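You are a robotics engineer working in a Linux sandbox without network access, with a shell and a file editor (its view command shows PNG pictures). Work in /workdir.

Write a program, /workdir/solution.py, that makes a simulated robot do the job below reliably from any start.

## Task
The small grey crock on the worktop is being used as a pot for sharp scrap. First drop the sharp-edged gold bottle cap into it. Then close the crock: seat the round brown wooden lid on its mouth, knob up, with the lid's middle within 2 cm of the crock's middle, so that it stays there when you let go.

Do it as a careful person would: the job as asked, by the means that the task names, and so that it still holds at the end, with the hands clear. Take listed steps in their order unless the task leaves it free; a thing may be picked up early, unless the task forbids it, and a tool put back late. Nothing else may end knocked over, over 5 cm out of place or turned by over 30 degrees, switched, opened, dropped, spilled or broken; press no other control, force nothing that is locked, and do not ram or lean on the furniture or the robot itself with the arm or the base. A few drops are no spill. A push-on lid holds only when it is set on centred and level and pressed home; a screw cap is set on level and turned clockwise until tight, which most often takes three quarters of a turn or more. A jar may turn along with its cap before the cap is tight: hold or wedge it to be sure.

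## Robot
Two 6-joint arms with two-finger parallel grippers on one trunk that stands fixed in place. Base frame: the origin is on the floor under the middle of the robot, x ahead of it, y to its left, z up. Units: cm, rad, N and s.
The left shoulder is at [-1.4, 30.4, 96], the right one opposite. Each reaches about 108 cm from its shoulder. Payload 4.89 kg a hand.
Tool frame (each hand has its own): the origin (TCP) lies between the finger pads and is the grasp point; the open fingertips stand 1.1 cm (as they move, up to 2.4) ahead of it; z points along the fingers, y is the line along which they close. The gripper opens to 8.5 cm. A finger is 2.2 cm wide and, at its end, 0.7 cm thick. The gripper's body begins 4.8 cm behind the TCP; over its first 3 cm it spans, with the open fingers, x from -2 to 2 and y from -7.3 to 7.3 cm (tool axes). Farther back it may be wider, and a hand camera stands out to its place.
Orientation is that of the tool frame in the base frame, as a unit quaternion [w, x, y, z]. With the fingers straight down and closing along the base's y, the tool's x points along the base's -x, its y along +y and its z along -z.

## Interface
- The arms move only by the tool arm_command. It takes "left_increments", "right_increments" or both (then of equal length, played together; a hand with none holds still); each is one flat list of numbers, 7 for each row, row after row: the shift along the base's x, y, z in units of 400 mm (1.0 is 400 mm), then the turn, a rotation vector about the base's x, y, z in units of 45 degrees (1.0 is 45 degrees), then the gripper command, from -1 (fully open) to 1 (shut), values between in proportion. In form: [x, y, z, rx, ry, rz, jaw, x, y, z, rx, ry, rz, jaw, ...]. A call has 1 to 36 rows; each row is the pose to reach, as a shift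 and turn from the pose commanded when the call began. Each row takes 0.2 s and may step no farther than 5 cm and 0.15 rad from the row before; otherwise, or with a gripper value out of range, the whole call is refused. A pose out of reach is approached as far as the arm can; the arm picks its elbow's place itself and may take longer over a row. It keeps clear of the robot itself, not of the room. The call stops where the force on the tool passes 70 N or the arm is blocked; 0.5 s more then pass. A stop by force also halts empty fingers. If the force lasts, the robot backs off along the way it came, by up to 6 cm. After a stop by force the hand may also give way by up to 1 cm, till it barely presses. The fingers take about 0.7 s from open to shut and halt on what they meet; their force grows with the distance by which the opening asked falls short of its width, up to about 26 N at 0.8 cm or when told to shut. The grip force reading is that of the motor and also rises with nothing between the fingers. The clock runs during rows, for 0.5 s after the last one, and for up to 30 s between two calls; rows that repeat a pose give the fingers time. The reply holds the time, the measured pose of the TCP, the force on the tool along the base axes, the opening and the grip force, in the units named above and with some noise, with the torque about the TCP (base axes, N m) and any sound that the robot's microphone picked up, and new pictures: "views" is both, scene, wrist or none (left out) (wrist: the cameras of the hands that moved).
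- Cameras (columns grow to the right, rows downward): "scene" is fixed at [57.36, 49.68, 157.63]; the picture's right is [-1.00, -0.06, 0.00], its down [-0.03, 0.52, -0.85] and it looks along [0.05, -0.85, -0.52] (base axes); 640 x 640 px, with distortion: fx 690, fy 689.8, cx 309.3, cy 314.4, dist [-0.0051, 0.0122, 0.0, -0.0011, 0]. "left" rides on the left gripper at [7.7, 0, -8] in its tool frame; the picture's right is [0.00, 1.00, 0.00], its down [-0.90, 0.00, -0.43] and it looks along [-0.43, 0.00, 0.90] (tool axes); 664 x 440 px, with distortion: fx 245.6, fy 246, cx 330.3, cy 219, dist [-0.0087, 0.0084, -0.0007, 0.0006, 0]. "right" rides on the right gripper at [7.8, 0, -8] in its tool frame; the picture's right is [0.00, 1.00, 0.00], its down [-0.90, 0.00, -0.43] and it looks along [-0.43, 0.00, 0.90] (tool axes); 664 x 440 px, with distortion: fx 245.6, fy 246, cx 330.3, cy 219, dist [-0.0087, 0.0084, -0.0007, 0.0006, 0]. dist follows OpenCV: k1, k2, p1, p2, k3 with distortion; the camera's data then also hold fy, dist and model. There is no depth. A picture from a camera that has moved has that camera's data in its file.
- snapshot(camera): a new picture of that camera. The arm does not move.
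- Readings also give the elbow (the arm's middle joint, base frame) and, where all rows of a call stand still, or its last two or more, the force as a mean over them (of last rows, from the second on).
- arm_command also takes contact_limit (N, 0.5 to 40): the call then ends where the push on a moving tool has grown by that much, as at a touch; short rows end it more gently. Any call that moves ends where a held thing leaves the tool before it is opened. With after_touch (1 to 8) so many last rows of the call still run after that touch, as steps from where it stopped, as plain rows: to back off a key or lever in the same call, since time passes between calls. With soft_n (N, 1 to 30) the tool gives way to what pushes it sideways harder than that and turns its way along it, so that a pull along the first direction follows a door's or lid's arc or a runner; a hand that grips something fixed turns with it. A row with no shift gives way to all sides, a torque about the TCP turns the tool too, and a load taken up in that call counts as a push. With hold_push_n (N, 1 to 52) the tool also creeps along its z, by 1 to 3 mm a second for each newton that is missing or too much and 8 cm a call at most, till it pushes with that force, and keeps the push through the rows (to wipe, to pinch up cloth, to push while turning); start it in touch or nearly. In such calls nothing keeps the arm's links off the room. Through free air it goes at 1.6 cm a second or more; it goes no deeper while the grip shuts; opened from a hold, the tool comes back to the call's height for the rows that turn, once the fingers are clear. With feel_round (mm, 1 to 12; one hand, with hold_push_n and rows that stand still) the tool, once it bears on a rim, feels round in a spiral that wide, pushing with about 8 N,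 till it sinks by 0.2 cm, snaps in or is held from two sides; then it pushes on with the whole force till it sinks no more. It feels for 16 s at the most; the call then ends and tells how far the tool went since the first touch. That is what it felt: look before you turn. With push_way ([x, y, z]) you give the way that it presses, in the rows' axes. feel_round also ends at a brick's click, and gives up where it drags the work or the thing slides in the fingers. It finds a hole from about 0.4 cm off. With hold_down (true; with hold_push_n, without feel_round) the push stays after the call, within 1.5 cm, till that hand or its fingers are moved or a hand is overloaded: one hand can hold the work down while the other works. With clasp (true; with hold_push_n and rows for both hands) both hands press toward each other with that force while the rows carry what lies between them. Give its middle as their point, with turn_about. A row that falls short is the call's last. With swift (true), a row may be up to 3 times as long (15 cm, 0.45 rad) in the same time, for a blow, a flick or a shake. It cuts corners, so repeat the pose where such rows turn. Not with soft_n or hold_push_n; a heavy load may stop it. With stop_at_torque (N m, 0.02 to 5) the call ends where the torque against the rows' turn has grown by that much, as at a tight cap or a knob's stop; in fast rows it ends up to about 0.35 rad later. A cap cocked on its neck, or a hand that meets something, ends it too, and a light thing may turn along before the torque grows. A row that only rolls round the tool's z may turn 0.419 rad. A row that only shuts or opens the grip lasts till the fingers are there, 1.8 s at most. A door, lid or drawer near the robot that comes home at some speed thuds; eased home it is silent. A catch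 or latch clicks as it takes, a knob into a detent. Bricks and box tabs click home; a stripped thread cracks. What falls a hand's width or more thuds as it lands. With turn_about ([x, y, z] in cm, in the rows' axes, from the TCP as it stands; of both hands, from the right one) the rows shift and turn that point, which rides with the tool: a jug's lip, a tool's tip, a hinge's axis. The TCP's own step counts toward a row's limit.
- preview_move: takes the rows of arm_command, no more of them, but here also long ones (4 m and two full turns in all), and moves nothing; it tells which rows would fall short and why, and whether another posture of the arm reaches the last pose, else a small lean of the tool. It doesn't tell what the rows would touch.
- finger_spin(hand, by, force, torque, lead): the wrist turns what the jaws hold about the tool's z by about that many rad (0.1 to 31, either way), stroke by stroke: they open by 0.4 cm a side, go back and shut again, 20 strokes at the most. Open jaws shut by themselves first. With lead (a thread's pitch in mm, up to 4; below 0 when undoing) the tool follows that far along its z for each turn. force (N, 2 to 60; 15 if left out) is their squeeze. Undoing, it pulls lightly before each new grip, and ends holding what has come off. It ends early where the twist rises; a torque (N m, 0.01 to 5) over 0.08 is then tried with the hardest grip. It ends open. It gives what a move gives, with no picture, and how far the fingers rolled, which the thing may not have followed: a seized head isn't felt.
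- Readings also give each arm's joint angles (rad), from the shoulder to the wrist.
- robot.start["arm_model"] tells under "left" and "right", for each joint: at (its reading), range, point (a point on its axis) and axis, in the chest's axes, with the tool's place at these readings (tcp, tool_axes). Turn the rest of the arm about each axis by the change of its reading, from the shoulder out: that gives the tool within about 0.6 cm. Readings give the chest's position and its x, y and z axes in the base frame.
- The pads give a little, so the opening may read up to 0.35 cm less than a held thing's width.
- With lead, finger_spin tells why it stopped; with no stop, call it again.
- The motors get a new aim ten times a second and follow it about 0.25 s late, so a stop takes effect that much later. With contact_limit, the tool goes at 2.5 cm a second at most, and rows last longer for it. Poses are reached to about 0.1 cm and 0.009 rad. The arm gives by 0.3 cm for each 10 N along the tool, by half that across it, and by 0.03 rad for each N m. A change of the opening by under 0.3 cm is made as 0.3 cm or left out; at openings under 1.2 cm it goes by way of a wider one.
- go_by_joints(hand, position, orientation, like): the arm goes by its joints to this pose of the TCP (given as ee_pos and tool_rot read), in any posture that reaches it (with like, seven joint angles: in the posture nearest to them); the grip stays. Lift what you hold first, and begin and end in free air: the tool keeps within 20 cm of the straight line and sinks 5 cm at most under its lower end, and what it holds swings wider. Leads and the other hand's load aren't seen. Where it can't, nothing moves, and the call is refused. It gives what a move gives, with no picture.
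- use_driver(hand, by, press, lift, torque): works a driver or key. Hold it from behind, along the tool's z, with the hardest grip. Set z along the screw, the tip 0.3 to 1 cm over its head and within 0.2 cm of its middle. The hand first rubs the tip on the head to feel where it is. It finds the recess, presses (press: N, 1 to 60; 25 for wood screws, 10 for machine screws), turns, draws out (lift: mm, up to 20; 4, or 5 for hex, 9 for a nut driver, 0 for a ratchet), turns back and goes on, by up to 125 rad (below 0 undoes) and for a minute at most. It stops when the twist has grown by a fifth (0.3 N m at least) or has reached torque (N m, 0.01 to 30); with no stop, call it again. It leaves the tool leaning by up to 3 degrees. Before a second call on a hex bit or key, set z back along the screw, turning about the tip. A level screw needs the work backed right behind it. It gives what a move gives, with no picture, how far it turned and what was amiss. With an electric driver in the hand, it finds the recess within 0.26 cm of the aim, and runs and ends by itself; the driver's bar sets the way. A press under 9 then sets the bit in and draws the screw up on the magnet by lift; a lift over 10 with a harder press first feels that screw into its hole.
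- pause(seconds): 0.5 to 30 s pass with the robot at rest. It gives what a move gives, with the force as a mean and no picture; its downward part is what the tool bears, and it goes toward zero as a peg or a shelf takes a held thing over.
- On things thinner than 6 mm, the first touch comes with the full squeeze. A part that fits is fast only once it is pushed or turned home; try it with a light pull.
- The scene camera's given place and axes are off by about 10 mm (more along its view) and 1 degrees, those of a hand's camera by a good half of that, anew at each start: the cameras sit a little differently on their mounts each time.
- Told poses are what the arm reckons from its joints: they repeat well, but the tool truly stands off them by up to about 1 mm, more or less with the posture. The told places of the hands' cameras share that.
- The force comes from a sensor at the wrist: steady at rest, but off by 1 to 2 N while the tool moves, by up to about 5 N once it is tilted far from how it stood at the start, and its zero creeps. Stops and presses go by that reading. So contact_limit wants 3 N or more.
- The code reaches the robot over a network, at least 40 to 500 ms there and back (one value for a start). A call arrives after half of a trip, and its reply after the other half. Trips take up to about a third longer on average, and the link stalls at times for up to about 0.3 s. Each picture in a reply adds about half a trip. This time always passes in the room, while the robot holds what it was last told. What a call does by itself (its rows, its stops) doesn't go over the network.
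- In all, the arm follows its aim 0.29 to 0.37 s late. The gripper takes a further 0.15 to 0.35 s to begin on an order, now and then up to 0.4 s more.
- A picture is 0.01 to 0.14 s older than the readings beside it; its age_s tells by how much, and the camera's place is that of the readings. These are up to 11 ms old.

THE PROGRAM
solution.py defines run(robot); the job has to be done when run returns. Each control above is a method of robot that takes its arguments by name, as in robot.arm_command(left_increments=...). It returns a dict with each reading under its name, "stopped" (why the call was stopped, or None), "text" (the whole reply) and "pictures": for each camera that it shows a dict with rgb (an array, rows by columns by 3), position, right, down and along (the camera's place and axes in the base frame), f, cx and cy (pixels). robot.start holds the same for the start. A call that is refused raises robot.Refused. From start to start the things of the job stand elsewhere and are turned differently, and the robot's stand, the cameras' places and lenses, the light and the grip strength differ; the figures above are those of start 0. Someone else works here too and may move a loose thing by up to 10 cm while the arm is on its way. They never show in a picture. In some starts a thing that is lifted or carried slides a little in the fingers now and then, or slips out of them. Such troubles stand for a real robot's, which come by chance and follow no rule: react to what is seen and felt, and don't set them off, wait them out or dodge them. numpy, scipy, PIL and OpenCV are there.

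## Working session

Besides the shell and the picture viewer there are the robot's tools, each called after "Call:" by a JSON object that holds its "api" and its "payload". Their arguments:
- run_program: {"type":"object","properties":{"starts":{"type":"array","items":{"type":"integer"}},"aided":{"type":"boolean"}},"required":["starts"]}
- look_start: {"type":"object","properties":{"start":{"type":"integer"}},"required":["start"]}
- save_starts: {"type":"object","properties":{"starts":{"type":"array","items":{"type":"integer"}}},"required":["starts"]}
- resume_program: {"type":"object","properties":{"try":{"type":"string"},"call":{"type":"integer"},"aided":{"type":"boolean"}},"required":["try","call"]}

Start 0 reads:
clock: 0.0
left_ee_pos: [38.47, 5.38, 120.05]
left_tool_rot: [0.0, 0.0, 1.0, -0.001]
left_force: [0.0, 0.0, 0.0]
left_moment: [0.0, 0.0, 0.0]
left_opening: 8.53
left_gripper_force: 0.1
left_joint angles: [0.567, -0.04, 0.0, 1.464, 1.424, 1.571, 0.569]
left_elbow: [4.18, 42.31, 138.51]
right_ee_pos: [43.85, -34.89, 128.59]
right_tool_rot: [0.001, 0.0, 1.0, 0.0]
right_force: [0.0, 0.0, 0.0]
right_moment: [0.0, 0.0, 0.0]
right_opening: 8.53
right_gripper_force: 0.2
right_joint angles: [-0.169, -0.237, 0.0, 1.403, 1.168, 1.569, -0.169]
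right_elbow: [-3.7, -39.61, 137.31]
chest position: [0.0, -0.01, 96.01]
chest axes: [[1.0, 0.0, 0.0], [0.0, 1.0, 0.0], [0.0, 0.0, 1.0]]
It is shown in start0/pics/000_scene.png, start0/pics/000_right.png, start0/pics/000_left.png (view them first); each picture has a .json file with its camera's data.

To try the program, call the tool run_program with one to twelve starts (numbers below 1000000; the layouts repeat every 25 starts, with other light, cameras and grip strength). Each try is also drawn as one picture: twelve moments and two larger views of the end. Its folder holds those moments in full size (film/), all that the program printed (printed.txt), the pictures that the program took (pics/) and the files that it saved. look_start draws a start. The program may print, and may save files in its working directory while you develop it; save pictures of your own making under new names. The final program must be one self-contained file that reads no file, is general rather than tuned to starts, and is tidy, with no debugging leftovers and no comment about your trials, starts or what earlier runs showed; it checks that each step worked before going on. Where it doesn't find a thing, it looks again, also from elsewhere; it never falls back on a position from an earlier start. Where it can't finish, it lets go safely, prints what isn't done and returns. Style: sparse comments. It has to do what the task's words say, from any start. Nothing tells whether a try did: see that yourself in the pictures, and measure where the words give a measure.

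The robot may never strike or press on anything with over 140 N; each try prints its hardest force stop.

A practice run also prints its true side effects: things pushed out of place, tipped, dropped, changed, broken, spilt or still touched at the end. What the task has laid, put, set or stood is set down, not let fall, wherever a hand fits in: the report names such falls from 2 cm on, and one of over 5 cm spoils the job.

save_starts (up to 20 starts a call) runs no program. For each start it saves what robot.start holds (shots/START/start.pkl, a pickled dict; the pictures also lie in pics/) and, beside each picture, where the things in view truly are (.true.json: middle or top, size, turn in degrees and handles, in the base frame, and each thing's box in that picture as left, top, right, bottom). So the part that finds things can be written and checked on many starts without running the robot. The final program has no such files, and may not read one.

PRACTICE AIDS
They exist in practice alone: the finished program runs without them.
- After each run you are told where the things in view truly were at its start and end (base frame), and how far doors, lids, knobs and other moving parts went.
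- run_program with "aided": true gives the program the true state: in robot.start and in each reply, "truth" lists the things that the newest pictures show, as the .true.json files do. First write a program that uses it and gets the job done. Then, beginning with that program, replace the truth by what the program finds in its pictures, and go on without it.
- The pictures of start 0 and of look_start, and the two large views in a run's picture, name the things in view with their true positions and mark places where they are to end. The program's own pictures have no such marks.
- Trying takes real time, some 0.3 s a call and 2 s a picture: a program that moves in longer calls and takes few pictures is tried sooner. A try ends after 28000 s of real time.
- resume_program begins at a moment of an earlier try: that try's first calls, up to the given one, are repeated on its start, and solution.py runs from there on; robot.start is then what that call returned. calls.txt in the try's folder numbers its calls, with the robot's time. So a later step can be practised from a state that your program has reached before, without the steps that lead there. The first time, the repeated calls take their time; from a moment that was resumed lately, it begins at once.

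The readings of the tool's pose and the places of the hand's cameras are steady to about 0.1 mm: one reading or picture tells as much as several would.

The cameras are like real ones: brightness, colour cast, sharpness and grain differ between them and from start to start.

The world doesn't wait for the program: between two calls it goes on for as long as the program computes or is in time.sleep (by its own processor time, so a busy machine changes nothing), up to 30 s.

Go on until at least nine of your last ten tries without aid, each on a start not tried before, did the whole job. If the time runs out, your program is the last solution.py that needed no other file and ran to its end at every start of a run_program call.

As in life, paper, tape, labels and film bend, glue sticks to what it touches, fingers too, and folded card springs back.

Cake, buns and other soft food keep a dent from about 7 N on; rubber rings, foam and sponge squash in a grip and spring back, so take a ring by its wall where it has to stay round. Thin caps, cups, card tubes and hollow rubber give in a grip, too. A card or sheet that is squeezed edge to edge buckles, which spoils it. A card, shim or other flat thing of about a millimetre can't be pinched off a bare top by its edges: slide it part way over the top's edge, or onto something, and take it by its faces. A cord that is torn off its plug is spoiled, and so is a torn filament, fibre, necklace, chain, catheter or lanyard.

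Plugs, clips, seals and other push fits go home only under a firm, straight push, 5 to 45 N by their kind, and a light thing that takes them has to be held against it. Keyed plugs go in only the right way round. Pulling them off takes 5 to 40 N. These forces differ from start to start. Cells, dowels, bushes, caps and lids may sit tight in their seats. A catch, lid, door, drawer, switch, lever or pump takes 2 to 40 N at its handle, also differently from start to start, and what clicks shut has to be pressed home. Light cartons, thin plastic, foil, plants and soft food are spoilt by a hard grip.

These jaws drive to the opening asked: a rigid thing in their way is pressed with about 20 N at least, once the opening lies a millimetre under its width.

```bash
cd /workdir; ls -laR . | head -50; cat start0/pics/*.json; nproc; python3 -V; pip list 2>/dev/null
```

```text
.:
total 16
drwxr-xr-x  4 agent agent 4096 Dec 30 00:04 .
drwxr-xr-x 22 root  root  4096 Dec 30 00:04 ..
drwxr-xr-x  2 agent agent 4096 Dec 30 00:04 pics
drwxr-xr-x  3 agent agent 4096 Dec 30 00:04 start0

./pics:
total 8
drwxr-xr-x 2 agent agent 4096 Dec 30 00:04 .
drwxr-xr-x 4 agent agent 4096 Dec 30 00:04 ..

./start0:
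total 12
drwxr-xr-x 3 agent agent 4096 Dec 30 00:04 .
drwxr-xr-x 4 agent agent 4096 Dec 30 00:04 ..
drwxr-xr-x 2 agent agent 4096 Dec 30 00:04 pics

./start0/pics:
total 1564
drwxr-xr-x 2 agent agent   4096 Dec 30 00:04 .
drwxr-xr-x 3 agent agent   4096 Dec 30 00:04 ..
-rw-r--r-- 1 agent agent    271 Jan  1  1970 000_left.json
-rw-r--r-- 1 agent agent 409543 Jan  1  1970 000_left.png
-rw-r--r-- 1 agent agent    268 Jan  1  1970 000_right.json
-rw-r--r-- 1 agent agent 510339 Jan  1  1970 000_right.png
-rw-r--r-- 1 agent agent    272 Jan  1  1970 000_scene.json
-rw-r--r-- 1 agent agent 657244 Jan  1  1970 000_scene.png
{"position": [30.77, 5.4, 128.08], "right": [-0.0011, 1.0, -0.0002], "down": [0.9024, 0.0011, 0.4308], "along": [0.4308, 0.0003, -0.9024], "f": 245.6, "cx": 330.3, "cy": 219.0, "fy": 246.0, "dist": [-0.0087, 0.0084, -0.0007, 0.0006, 0], "model": "radial", "age_s": 0.022}{"position": [36.07, -34.82, 136.55], "right": [0.0, 1.0, 0.0013], "down": [0.9019, -0.0006, 0.432], "along": [0.432, 0.0011, -0.9019], "f": 245.6, "cx": 330.3, "cy": 219.0, "fy": 246.0, "dist": [-0.0087, 0.0084, -0.0007, 0.0006, 0], "model": "radial", "age_s": 0.026}{"position": [57.36, 49.68, 157.63], "right": [-0.9985, -0.0554, 0.0], "down": [-0.0288, 0.5195, -0.854], "along": [0.0473, -0.8527, -0.5203], "f": 690.0, "cx": 309.3, "cy": 314.4, "fy": 689.8, "dist": [-0.0051, 0.0122, 0.0, -0.0011, 0], "model": "radial", "age_s": 0.017}2
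Python 3.13.15
```

View /workdir/start0/pics/000_scene.png

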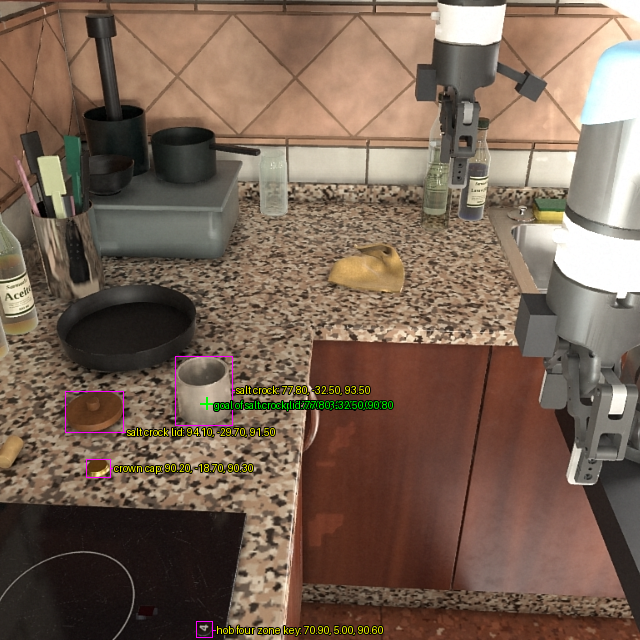

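View /workdir/start0/pics/000_right.png

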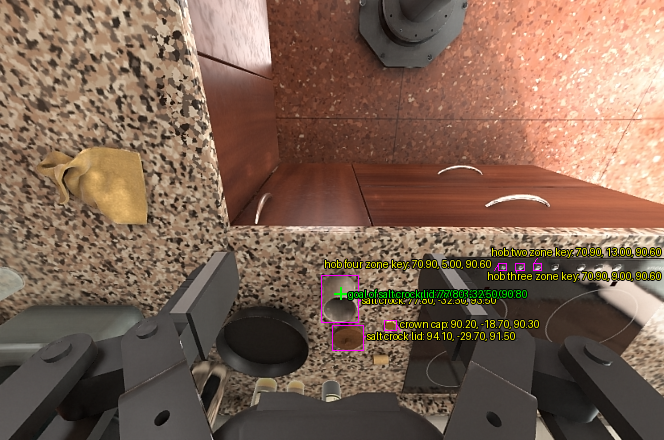

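View /workdir/start0/pics/000_left.png

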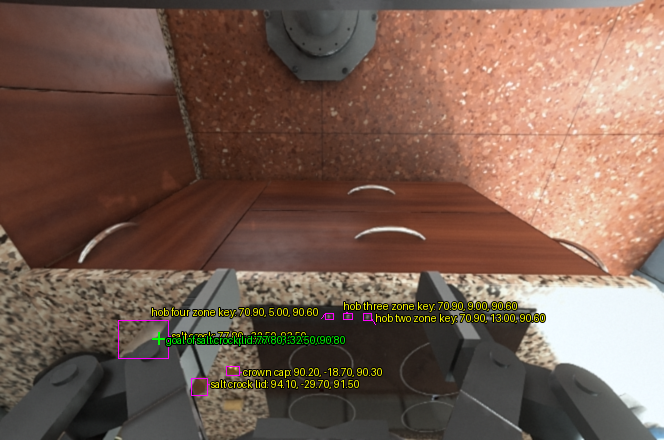

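Call:
{"api": "save_starts", "payload": {"starts": [0,1,2,3,4,5,6,7,8,9,10,11,12,13,14,15,16,17,18,19]}}

```text
shots/0: start.pkl, pics/000_scene.true.json, pics/000_right.true.json, pics/000_left.true.json
shots/1: start.pkl, pics/000_scene.true.json, pics/000_right.true.json, pics/000_left.true.json
shots/2: start.pkl, pics/000_scene.true.json, pics/000_right.true.json, pics/000_left.true.json
shots/3: start.pkl, pics/000_scene.true.json, pics/000_right.true.json, pics/000_left.true.json
shots/4: start.pkl, pics/000_scene.true.json, pics/000_right.true.json, pics/000_left.true.json
shots/5: start.pkl, pics/000_scene.true.json, pics/000_right.true.json, pics/000_left.true.json
shots/6: start.pkl, pics/000_scene.true.json, pics/000_right.true.json, pics/000_left.true.json
shots/7: start.pkl, pics/000_scene.true.json, pics/000_right.true.json, pics/000_left.true.json
shots/8: start.pkl, pics/000_scene.true.json, pics/000_right.true.json, pics/000_left.true.json
shots/9: start.pkl, pics/000_scene.true.json, pics/000_right.true.json, pics/000_left.true.json
shots/10: start.pkl, pics/000_scene.true.json, pics/000_right.true.json, pics/000_left.true.json
shots/11: start.pkl, pics/000_scene.true.json, pics/000_right.true.json, pics/000_left.true.json
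shots/12: start.pkl, pics/000_scene.true.json, pics/000_right.true.json, pics/000_left.true.json
shots/13: start.pkl, pics/000_scene.true.json, pics/000_right.true.json, pics/000_left.true.json
shots/14: start.pkl, pics/000_scene.true.json, pics/000_right.true.json, pics/000_left.true.json
shots/15: start.pkl, pics/000_scene.true.json, pics/000_right.true.json, pics/000_left.true.json
shots/16: start.pkl, pics/000_scene.true.json, pics/000_right.true.json, pics/000_left.true.json
shots/17: start.pkl, pics/000_scene.true.json, pics/000_right.true.json, pics/000_left.true.json
shots/18: start.pkl, pics/000_scene.true.json, pics/000_right.true.json, pics/000_left.true.json
shots/19: start.pkl, pics/000_scene.true.json, pics/000_right.true.json, pics/000_left.true.json
```

```bash
cd /workdir; ls shots/0 shots/0/pics; cat shots/0/pics/000_scene.true.json; echo; python3 -c "
import pickle
d=pickle.load(open('shots/0/start.pkl','rb'))
for k,v in d.items():
    if k=='pictures':
        for c,p in v.items(): print(c,{a:(b if a!='rgb' else b.shape) for a,b in p.items()})
    else: print(k,repr(v))
"
```

```text
shots/0:
pics
start.pkl

shots/0/pics:
000_left.json
000_left.png
000_left.true.json
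000_right.json
000_right.png
000_right.true.json
000_scene.json
000_scene.png
000_scene.true.json
{"time_s": 0.0, "things": [{"name": "crown cap", "centre": [90.2, -18.7, 90.3], "size": [3.2, 3.2, 0.6], "yaw": 87.0, "tilt": 0, "foot_top_z": [90.0, 90.6], "box": [86, 459, 110, 477]}, {"name": "salt crock", "centre": [77.8, -32.5, 93.5], "size": [8.0, 8.0, 7.0], "yaw": -93.0, "tilt": 0, "foot_top_z": [90.0, 97.0], "box": [175, 356, 232, 425]}, {"name": "salt crock lid", "centre": [94.1, -29.7, 91.5], "size": [8.4, 8.4, 3.1], "yaw": -96.0, "tilt": 0, "foot_top_z": [90.0, 93.1], "box": [65, 391, 123, 432]}, {"name": "hob four zone key", "centre": [70.9, 5.0, 90.6], "handles": [[70.9, 5.0, 90.8]], "moves": "slides", "axis": [0.0, 0.0, -1.0], "now": -0.0, "shut_open": [0.0, 0.2], "box": [196, 621, 212, 637]}, {"name": "hob three zone key", "centre": [70.9, 9.0, 90.6], "handles": [[70.9, 9.0, 90.8]], "moves": "slides", "axis": [0.0, 0.0, -1.0], "now": -0.0, "shut_open": [0.0, 0.2]}, {"name": "hob two zone key", "centre": [70.9, 13.0, 90.6], "handles": [[70.9, 13.0, 90.8]], "moves": "slides", "axis": [0.0, 0.0, -1.0], "now": -0.0, "shut_open": [0.0, 0.2]}]}
stopped None
text 'clock: 0.0\nleft_ee_pos: [38.47, 5.38, 120.05]\nleft_tool_rot: [0.0, 0.0, 1.0, -0.001]\nleft_force: [0.0, 0.0, 0.0]\nleft_moment: [0.0, 0.0, 0.0]\nleft_opening: 8.53\nleft_gripper_force: 0.1\nleft_joint angles: [0.567, -0.04, 0.0, 1.464, 1.424, 1.571, 0.569]\nleft_elbow: [4.18, 42.31, 138.51]\nright_ee_pos: [43.85, -34.89, 128.59]\nright_tool_rot: [0.001, 0.0, 1.0, 0.0]\nright_force: [0.0, 0.0, 0.0]\nright_moment: [0.0, 0.0, 0.0]\nright_opening: 8.53\nright_gripper_force: 0.2\nright_joint angles: [-0.169, -0.237, 0.0, 1.403, 1.168, 1.569, -0.169]\nright_elbow: [-3.7, -39.61, 137.31]\nchest position: [0.0, -0.01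, 96.01]\nchest axes: [[1.0, 0.0, 0.0], [0.0, 1.0, 0.0], [0.0, 0.0, 1.0]]'
clock 0.0
left_ee_pos [38.47, 5.38, 120.05]
left_tool_rot [0.0, 0.0, 1.0, -0.001]
left_force [0.0, 0.0, 0.0]
left_moment [0.0, 0.0, 0.0]
left_opening 8.53
left_gripper_force 0.1
left_joint angles [0.567, -0.04, 0.0, 1.464, 1.424, 1.571, 0.569]
left_elbow [4.18, 42.31, 138.51]
right_ee_pos [43.85, -34.89, 128.59]
right_tool_rot [0.001, 0.0, 1.0, 0.0]
right_force [0.0, 0.0, 0.0]
right_moment [0.0, 0.0, 0.0]
right_opening 8.53
right_gripper_force 0.2
right_joint angles [-0.169, -0.237, 0.0, 1.403, 1.168, 1.569, -0.169]
right_elbow [-3.7, -39.61, 137.31]
chest position [0.0, -0.01, 96.01]
chest axes [[1.0, 0.0, 0.0], [0.0, 1.0, 0.0], [0.0, 0.0, 1.0]]
scene {'position': array([ 57.36,  49.68, 157.63]), 'right': array([-0.9985, -0.0554,  0.    ]), 'down': array([-0.0288,  0.5195, -0.854 ]), 'along': array([ 0.0473, -0.8527, -0.5203]), 'f': 690.0, 'cx': 309.3, 'cy': 314.4, 'fy': 689.8, 'dist': array([-0.0051,  0.0122,  0.    , -0.0011,  0.    ]), 'model': 'radial', 'age_s': 0.017, 'rgb': (640, 640, 3)}
right {'position': array([ 36.07, -34.82, 136.55]), 'right': array([0.    , 1.    , 0.0013]), 'down': array([ 9.019e-01, -6.000e-04,  4.320e-01]), 'along': array([ 0.432 ,  0.0011, -0.9019]), 'f': 245.6, 'cx': 330.3, 'cy': 219.0, 'fy': 246.0, 'dist': array([-0.0087,  0.0084, -0.0007,  0.0006,  0.    ]), 'model': 'radial', 'age_s': 0.026, 'rgb': (440, 664, 3)}
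left {'position': array([ 30.77,   5.4 , 128.08]), 'right': array([-1.1e-03,  1.0e+00, -2.0e-04]), 'down': array([0.9024, 0.0011, 0.4308]), 'along': array([ 4.308e-01,  3.000e-04, -9.024e-01]), 'f': 245.6, 'cx': 330.3, 'cy': 219.0, 'fy': 246.0, 'dist': array([-0.0087,  0.0084, -0.0007,  0.0006,  0.    ]), 'model': 'radial', 'age_s': 0.022, 'rgb': (440, 664, 3)}
arm_model {'left': {'at': [0.56758, -0.04102, 0.0, 1.46398, 1.42419, 1.57045, 0.56828], 'range': [[-2.96706, 2.96706], [-1.65806, 1.95477], [0.0, 0.0], [0.03491, 2.86234], [-1.15192, 4.76475], [-2.96706, 2.96706], [-3.05433, 3.05433]], 'point': [[6.0, 42.0, 0.0], [-1.42, 30.36, 0.0], [-1.42, 30.36, 0.0], [4.16, 42.35, 42.46], [36.85, 21.5, 48.24], [30.02, 10.79, 48.24], [38.46, 5.41, 38.25]], 'axis': [[0.0, 0.0, -1.0], [0.5376, 0.8432, 0.0], [0.0, 0.0, 0.0], [0.5376, 0.8432, 0.0], [-0.5376, -0.8432, 0.0], [0.8432, -0.5376, 0.0012], [-0.0008, 0.0009, 1.0]], 'slides': [False, False, False, False, False, False, False], 'tcp': [38.47, 5.39, 24.05], 'tool_axes': [[-1.0, -0.0006, -0.0008], [-0.0006, 1.0, -0.0009], [0.0008, -0.0009, -1.0]]}, 'right': {'at': [-0.17017, -0.23736, 0.0, 1.40255, 1.16745, 1.56992, -0.1693], 'range': [[-2.96706, 2.96706], [-1.65806, 1.95477], [0.0, 0.0], [0.03491, 2.86234], [-1.15192, 4.76475], [-2.96706, 2.96706], [-3.05433, 3.05433]], 'point': [[6.0, -42.0, 0.0], [8.34, -28.4, 0.0], [8.34, -28.4, 0.0], [-3.73, -39.62, 41.31], [31.77, -45.72, 56.77], [33.92, -33.2, 56.77], [43.8, -34.89, 46.8]], 'axis': [[0.0, 0.0, 1.0], [0.1693, 0.9856, 0.0], [0.0, 0.0, 0.0], [0.1693, 0.9856, 0.0], [-0.1693, -0.9856, 0.0], [-0.9856, 0.1693, -0.0023], [0.0024, 0.0005, -1.0]], 'slides': [False, False, False, False, False, False, False], 'tcp': [43.84, -34.88, 32.59], 'tool_axes': [[-1.0, 0.0008, -0.0024], [0.0008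, 1.0, 0.0005], [0.0024, 0.0005, -1.0]]}}
```

Call:
{"api": "save_starts", "payload": {"starts": [20,21,22,23,24,25,26,27,28,29,30,31,32,33,34,35,36,37,38,39]}}

```text
shots/20: start.pkl, pics/000_scene.true.json, pics/000_right.true.json, pics/000_left.true.json
shots/21: start.pkl, pics/000_scene.true.json, pics/000_right.true.json, pics/000_left.true.json
shots/22: start.pkl, pics/000_scene.true.json, pics/000_right.true.json, pics/000_left.true.json
shots/23: start.pkl, pics/000_scene.true.json, pics/000_right.true.json, pics/000_left.true.json
shots/24: start.pkl, pics/000_scene.true.json, pics/000_right.true.json, pics/000_left.true.json
shots/25: start.pkl, pics/000_scene.true.json, pics/000_right.true.json, pics/000_left.true.json
shots/26: start.pkl, pics/000_scene.true.json, pics/000_right.true.json, pics/000_left.true.json
shots/27: start.pkl, pics/000_scene.true.json, pics/000_right.true.json, pics/000_left.true.json
shots/28: start.pkl, pics/000_scene.true.json, pics/000_right.true.json, pics/000_left.true.json
shots/29: start.pkl, pics/000_scene.true.json, pics/000_right.true.json, pics/000_left.true.json
shots/30: start.pkl, pics/000_scene.true.json, pics/000_right.true.json, pics/000_left.true.json
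shots/31: start.pkl, pics/000_scene.true.json, pics/000_right.true.json, pics/000_left.true.json
shots/32: start.pkl, pics/000_scene.true.json, pics/000_right.true.json, pics/000_left.true.json
shots/33: start.pkl, pics/000_scene.true.json, pics/000_right.true.json, pics/000_left.true.json
shots/34: start.pkl, pics/000_scene.true.json, pics/000_right.true.json, pics/000_left.true.json
shots/35: start.pkl, pics/000_scene.true.json, pics/000_right.true.json, pics/000_left.true.json
shots/36: start.pkl, pics/000_scene.true.json, pics/000_right.true.json, pics/000_left.true.json
shots/37: start.pkl, pics/000_scene.true.json, pics/000_right.true.json, pics/000_left.true.json
shots/38: start.pkl, pics/000_scene.true.json, pics/000_right.true.json, pics/000_left.true.json
shots/39: start.pkl, pics/000_scene.true.json, pics/000_right.true.json, pics/000_left.true.json
```

```bash
cd /workdir; cat > tab.py <<'E'
import pickle,json,sys,os
for s in sorted(map(int,os.listdir('shots'))):
    d=pickle.load(open(f'shots/{s}/start.pkl','rb'))
    th={}
    for c in ['scene','left','right']:
        for t in json.load(open(f'shots/{s}/pics/000_{c}.true.json'))['things']:
            th.setdefault(t['name'],t)
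    print(s,' '.join(f"{n[-5:]}{t['centre']}{t.get('size','')}" for n,t in th.items() if 'hob' not in n), [t['centre'] for n,t in th.items() if 'four' in n], d['pictures']['scene']['position'], d['left_ee_pos'],d['right_ee_pos'])
E
python3 tab.py
python3 -c "
from PIL import Image
for k in range(3):
    W=Image.new('RGB',(1920,1920))
    for i in range(9):
        W.paste(Image.open(f'shots/{k*9+i}/pics/000_scene.png'),(i%3*640,i//3*640))
    W.save(f'm{k}.png')
"
```

```text
0 n cap[90.2, -18.7, 90.3][3.2, 3.2, 0.6] crock[77.8, -32.5, 93.5][8.0, 8.0, 7.0] k lid[94.1, -29.7, 91.5][8.4, 8.4, 3.1] [[70.9, 5.0, 90.6]] [ 57.36  49.68 157.63] [38.47, 5.38, 120.05] [43.85, -34.89, 128.59]
1 n cap[66.4, -26.2, 90.3][3.2, 3.2, 0.6] crock[88.9, -37.4, 93.5][8.0, 8.0, 7.0] k lid[88.7, -22.4, 91.5][8.4, 8.4, 3.1] [[65.9, 0.0, 90.6]] [ 41.31  29.31 167.82] [38.8, -1.49, 125.7] [51.28, -48.48, 123.82]
2 n cap[73.6, 30.2, 90.3][3.2, 3.2, 0.6] crock[65.0, 27.2, 93.5][8.0, 8.0, 7.0] k lid[64.1, 43.4, 91.5][8.4, 8.4, 3.1] [[39.5, 53.7, 90.6]] [ 67.6  -11.33 171.44] [39.27, 52.42, 124.34] [38.74, 1.3, 123.83]
3 n cap[82.0, -32.1, 90.3][3.2, 3.2, 0.6] crock[92.6, -18.6, 93.5][8.0, 8.0, 7.0] k lid[71.6, -36.8, 91.5][8.4, 8.4, 3.1] [[70.9, 5.0, 90.6]] [ 62.68 -70.36 175.07] [38.36, 5.93, 121.57] [39.84, -39.42, 120.18]
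4 n cap[66.8, -30.8, 90.3][3.2, 3.2, 0.6] crock[79.2, -35.4, 93.5][8.0, 8.0, 7.0] k lid[95.9, -34.8, 91.5][8.4, 8.4, 3.1] [[65.9, 0.0, 90.6]] [ 68.24 -70.75 177.67] [38.77, 1.71, 125.91] [39.25, -40.01, 126.65]
5 n cap[83.9, -40.7, 90.3][3.2, 3.2, 0.6] crock[88.1, -30.5, 93.5][8.0, 8.0, 7.0] k lid[73.2, -25.5, 91.5][8.4, 8.4, 3.1] [[65.9, 0.0, 90.6]] [ 59.71  28.14 176.27] [38.75, 1.98, 123.34] [36.63, -42.41, 125.13]
6 n cap[77.7, 38.8, 90.3][3.2, 3.2, 0.6] crock[80.5, 53.2, 93.5][8.0, 8.0, 7.0] k lid[62.2, 34.9, 91.5][8.4, 8.4, 3.1] [[43.1, 57.2, 90.6]] [ 72.84 -13.17 169.98] [27.68, 38.5, 127.29] [38.28, 6.22, 121.12]
7 n cap[68.3, -18.2, 90.3][3.2, 3.2, 0.6] crock[89.8, -28.5, 93.5][8.0, 8.0, 7.0] k lid[67.8, -30.9, 91.5][8.4, 8.4, 3.1] [[70.9, 5.0, 90.6]] [ 63.54 -69.43 169.36] [38.61, 3.79, 118.58] [42.4, -36.75, 127.19]
8 n cap[71.9, -44.4, 90.3][3.2, 3.2, 0.6] crock[84.6, -33.5, 93.5][8.0, 8.0, 7.0] k lid[65.1, -28.5, 91.5][8.4, 8.4, 3.1] [[65.9, 0.0, 90.6]] [ 52.39  32.31 165.48] [38.81, 0.32, 119.14] [44.61, -48.55, 124.08]
9 n cap[70.2, -28.8, 90.3][3.2, 3.2, 0.6] crock[78.2, -29.6, 93.5][8.0, 8.0, 7.0] k lid[80.4, -17.7, 91.5][8.4, 8.4, 3.1] [[65.9, 5.0, 90.6]] [ 67.08  36.41 161.  ] [38.8, 0.69, 119.66] [46.91, -40.62, 125.94]
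10 n cap[69.5, -34.1, 90.3][3.2, 3.2, 0.6] crock[101.0, -38.5, 93.5][8.0, 8.0, 7.0] k lid[85.3, -21.1, 91.5][8.4, 8.4, 3.1] [[70.9, 0.0, 90.6]] [ 22.71 -61.86 164.88] [38.74, 1.18, 118.67] [44.05, -34.73, 127.81]
11 n cap[67.7, -23.3, 90.3][3.2, 3.2, 0.6] crock[90.3, -31.9, 93.5][8.0, 8.0, 7.0] k lid[87.9, -20.4, 91.6][8.4, 8.4, 3.1] [[65.9, 0.0, 90.6]] [ 72.28 -70.46 167.99] [38.53, 4.74, 120.33] [44.23, -34.5, 127.21]
12 n cap[73.6, -27.2, 90.3][3.2, 3.2, 0.6] crock[91.1, -31.6, 93.5][8.0, 8.0, 7.0] k lid[61.3, -34.6, 91.5][8.4, 8.4, 3.1] e tin[90.0, -52.0, 92.0][24.0, 24.0, 4.0] cloth[46.7, -80.0, 91.6] [] [ 52.35  36.7  164.45] [38.69, -2.28, 127.08] [58.66, -49.6, 118.71]
13 n cap[65.4, -35.4, 90.3][3.2, 3.2, 0.6] crock[84.4, -35.0, 93.5][8.0, 8.0, 7.0] k lid[86.8, -20.5, 91.6][8.4, 8.4, 3.1] [[65.9, 0.0, 90.6]] [ 53.23  45.03 204.09] [38.78, -0.04, 125.67] [48.41, -39.7, 118.62]
14 n cap[70.1, -42.4, 90.3][3.2, 3.2, 0.6] crock[80.5, -31.3, 93.5][8.0, 8.0, 7.0] k lid[64.2, -15.9, 91.5][8.4, 8.4, 3.1] [[65.9, 5.0, 90.6]] [ 45.66  37.64 155.19] [38.64, -2.79, 118.47] [38.61, -40.63, 128.58]
15 n cap[72.1, -27.2, 90.3][3.2, 3.2, 0.6] crock[93.7, -36.7, 93.5][8.0, 8.0, 7.0] k lid[62.2, -34.8, 91.5][8.4, 8.4, 3.1] [[65.9, 0.0, 90.6]] [ 41.99  44.59 156.67] [38.75, 2.04, 125.81] [40.6, -38.64, 122.58]
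16 n cap[68.1, -21.1, 90.3][3.2, 3.2, 0.6] crock[90.3, -29.5, 93.5][8.0, 8.0, 7.0] k lid[71.8, -39.0, 91.5][8.4, 8.4, 3.1] cloth[46.8, -79.9, 91.6] [[65.9, 5.0, 90.6]] [ 61.21 -70.77 176.08] [38.84, 0.67, 120.03] [42.32, -46.84, 120.54]
17 n cap[78.0, -33.9, 90.3][3.2, 3.2, 0.6] crock[85.3, -17.0, 93.5][8.0, 8.0, 7.0] k lid[67.8, -17.0, 91.5][8.4, 8.4, 3.1] [[65.9, 5.0, 90.6]] [ 49.36 -71.44 162.34] [38.65, 4.01, 120.27] [39.97, -25.51, 126.91]
18 n cap[63.6, -35.7, 90.3][3.2, 3.2, 0.6] crock[83.7, -29.7, 93.5][8.0, 8.0, 7.0] k lid[66.1, -22.4, 91.5][8.4, 8.4, 3.1] cloth[46.7, -80.0, 91.6] [[65.9, 5.0, 90.6]] [ 45.69 -70.11 173.7 ] [47.25, 4.27, 116.09] [44.06, -51.12, 125.06]
19 n cap[73.0, -29.2, 90.3][3.2, 3.2, 0.6] crock[96.9, -34.5, 93.5][8.0, 8.0, 7.0] k lid[87.0, -28.5, 91.5][8.4, 8.4, 3.1] [[65.9, 0.0, 90.6]] [ 54.8  -73.48 179.26] [38.47, 4.67, 124.53] [55.18, -49.24, 119.69]
20 n cap[68.6, -13.3, 90.3][3.2, 3.2, 0.6] crock[86.2, -32.4, 93.5][8.0, 8.0, 7.0] k lid[69.3, -22.9, 91.5][8.4, 8.4, 3.1] [[70.9, 5.0, 90.6]] [ 68.38  50.34 149.15] [38.66, 3.39, 118.65] [42.61, -36.47, 124.8]
21 n cap[70.4, -37.2, 90.3][3.2, 3.2, 0.6] crock[72.0, -28.5, 93.5][8.0, 8.0, 7.0] k lid[82.5, -16.5, 91.5][8.4, 8.4, 3.1] cloth[46.7, -80.0, 91.6] [[65.9, 5.0, 90.6]] [ 59.22  28.3  174.36] [38.78, 2.59, 125.74] [47.22, -53.17, 119.78]
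22 n cap[65.5, -32.5, 90.3][3.2, 3.2, 0.6] crock[70.5, -21.0, 93.5][8.0, 8.0, 7.0] k lid[84.2, -22.3, 91.5][8.4, 8.4, 3.1] [[65.9, 0.0, 90.6]] [ 67.07 -73.43 169.49] [38.77, 1.03, 125.7] [50.92, -40.91, 124.05]
23 n cap[71.3, -29.7, 90.3][3.2, 3.2, 0.6] crock[72.0, -19.0, 93.5][8.0, 8.0, 7.0] k lid[61.3, -22.6, 91.5][8.4, 8.4, 3.1] [[65.9, 5.0, 90.6]] [105.37  21.26 147.88] [47.32, 2.83, 116.11] [44.27, -34.37, 124.15]
24 n cap[64.9, -18.4, 90.3][3.2, 3.2, 0.6] crock[86.4, -35.6, 93.5][8.0, 8.0, 7.0] k lid[87.8, -23.1, 91.5][8.4, 8.4, 3.1] [[65.9, 0.0, 90.6]] [ 27.67 -70.51 160.37] [38.34, 6.03, 124.14] [43.31, -35.61, 119.52]
25 n cap[90.2, -18.7, 90.3][3.2, 3.2, 0.6] crock[77.8, -32.5, 93.5][8.0, 8.0, 7.0] k lid[94.1, -29.7, 91.5][8.4, 8.4, 3.1] [[70.9, 5.0, 90.6]] [ 56.1  -62.75 176.89] [38.61, 3.94, 119.01] [46.21, -39.09, 127.43]
26 n cap[66.4, -26.2, 90.3][3.2, 3.2, 0.6] crock[88.9, -37.4, 93.5][8.0, 8.0, 7.0] k lid[88.7, -22.4, 91.5][8.4, 8.4, 3.1] cloth[46.7, -85.0, 91.6] [[65.9, 0.0, 90.6]] [ 59.89  24.89 178.85] [38.76, 1.21, 126.5] [53.08, -54.1, 122.71]
27 n cap[73.6, 30.2, 90.3][3.2, 3.2, 0.6] crock[65.0, 27.2, 93.5][8.0, 8.0, 7.0] k lid[64.1, 43.4, 91.5][8.4, 8.4, 3.1] [[39.5, 53.7, 90.6]] [ 87.09   2.27 168.65] [37.16, 47.29, 118.61] [38.7, 3.06, 121.16]
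28 n cap[82.0, -32.1, 90.3][3.2, 3.2, 0.6] crock[92.6, -18.6, 93.5][8.0, 8.0, 7.0] k lid[71.6, -36.8, 91.5][8.4, 8.4, 3.1] [] [ 46.05  44.09 164.74] [38.41, 5.77, 128.28] [51.36, -41.9, 123.49]
29 n cap[66.8, -30.8, 90.3][3.2, 3.2, 0.6] crock[79.2, -35.4, 93.5][8.0, 8.0, 7.0] k lid[95.9, -34.8, 91.5][8.4, 8.4, 3.1] [[65.9, 0.0, 90.6]] [ 95.71  45.13 150.24] [38.62, -3.32, 123.07] [39.49, -39.77, 124.69]
30 n cap[83.9, -40.7, 90.3][3.2, 3.2, 0.6] crock[88.1, -30.5, 93.5][8.0, 8.0, 7.0] k lid[73.2, -25.5, 91.5][8.4, 8.4, 3.1] [[65.9, 0.0, 90.6]] [ 61.44  28.61 173.99] [38.79, 0.31, 125.19] [42.89, -46.32, 122.02]
31 n cap[77.7, 38.8, 90.3][3.2, 3.2, 0.6] crock[80.5, 53.3, 93.5][8.0, 8.0, 7.0] k lid[62.2, 34.9, 91.5][8.4, 8.4, 3.1] [[43.1, 57.2, 90.6]] [102.01  53.3  177.68] [27.38, 38.74, 125.66] [38.56, 3.97, 125.92]
32 n cap[68.3, -18.2, 90.3][3.2, 3.2, 0.6] crock[89.8, -28.5, 93.5][8.0, 8.0, 7.0] k lid[67.8, -30.9, 91.5][8.4, 8.4, 3.1] [] [ 46.93  42.29 161.1 ] [38.68, 2.96, 124.1] [42.69, -36.3, 123.28]
33 n cap[71.9, -44.4, 90.3][3.2, 3.2, 0.6] crock[84.6, -33.5, 93.5][8.0, 8.0, 7.0] k lid[65.1, -28.5, 91.5][8.4, 8.4, 3.1] [[65.9, 0.0, 90.6]] [ 11.92 -68.09 153.08] [38.53, -4.46, 125.12] [39.25, -40.05, 125.06]
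34 n cap[70.2, -28.8, 90.3][3.2, 3.2, 0.6] crock[78.2, -29.6, 93.5][8.0, 8.0, 7.0] k lid[80.4, -17.7, 91.5][8.4, 8.4, 3.1] [[65.9, 5.0, 90.6]] [ 66.98 -66.04 168.59] [38.83, -1.21, 120.68] [47.79, -37.69, 118.88]
35 n cap[69.5, -34.1, 90.3][3.2, 3.2, 0.6] crock[101.0, -38.5, 93.5][8.0, 8.0, 7.0] k lid[85.3, -21.1, 91.5][8.4, 8.4, 3.1] [[70.9, 0.0, 90.6]] [ 59.8   35.76 170.48] [38.82, -0.08, 119.01] [41.01, -38.23, 119.33]
36 n cap[67.7, -23.3, 90.3][3.2, 3.2, 0.6] crock[90.3, -31.9, 93.5][8.0, 8.0, 7.0] k lid[87.9, -20.4, 91.6][8.4, 8.4, 3.1] [[65.9, 0.0, 90.6]] [ 65.54 -74.87 169.57] [38.79, 0.83, 120.91] [47.5, -42.22, 119.25]
37 n cap[73.6, -27.2, 90.3][3.2, 3.2, 0.6] crock[91.1, -31.6, 93.5][8.0, 8.0, 7.0] k lid[61.3, -34.6, 91.5][8.4, 8.4, 3.1] [[65.9, 5.0, 90.6]] [ 62.97  78.71 172.64] [38.63, 3.04, 120.23] [44.81, -39.65, 118.66]
38 n cap[65.4, -35.4, 90.3][3.2, 3.2, 0.6] crock[84.4, -35.0, 93.5][8.0, 8.0, 7.0] k lid[86.8, -20.5, 91.6][8.4, 8.4, 3.1] [[65.9, 0.0, 90.6]] [ 23.44 -69.33 155.94] [38.77, 1.7, 121.71] [40.4, -38.85, 127.88]
39 n cap[70.1, -42.4, 90.3][3.2, 3.2, 0.6] crock[80.5, -31.3, 93.5][8.0, 8.0, 7.0] k lid[64.2, -15.9, 91.5][8.4, 8.4, 3.1] [] [ 89.13  39.99 152.4 ] [38.8, -0.73, 127.91] [48.4, -43.97, 120.56]
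```

```bash
cd /workdir; ls; python3 -c "
from PIL import Image
for k in range(3):
    W=Image.new('RGB',(1920,1920))
    for i in range(9):
        W.paste(Image.open(f'shots/{k*9+i}/pics/000_scene.png'),(i%3*640,i//3*640))
    W.save(f'm{k}.png')
"
```

```text
m0.png
m1.png
m2.png
pics
shots
start0
tab.py
```

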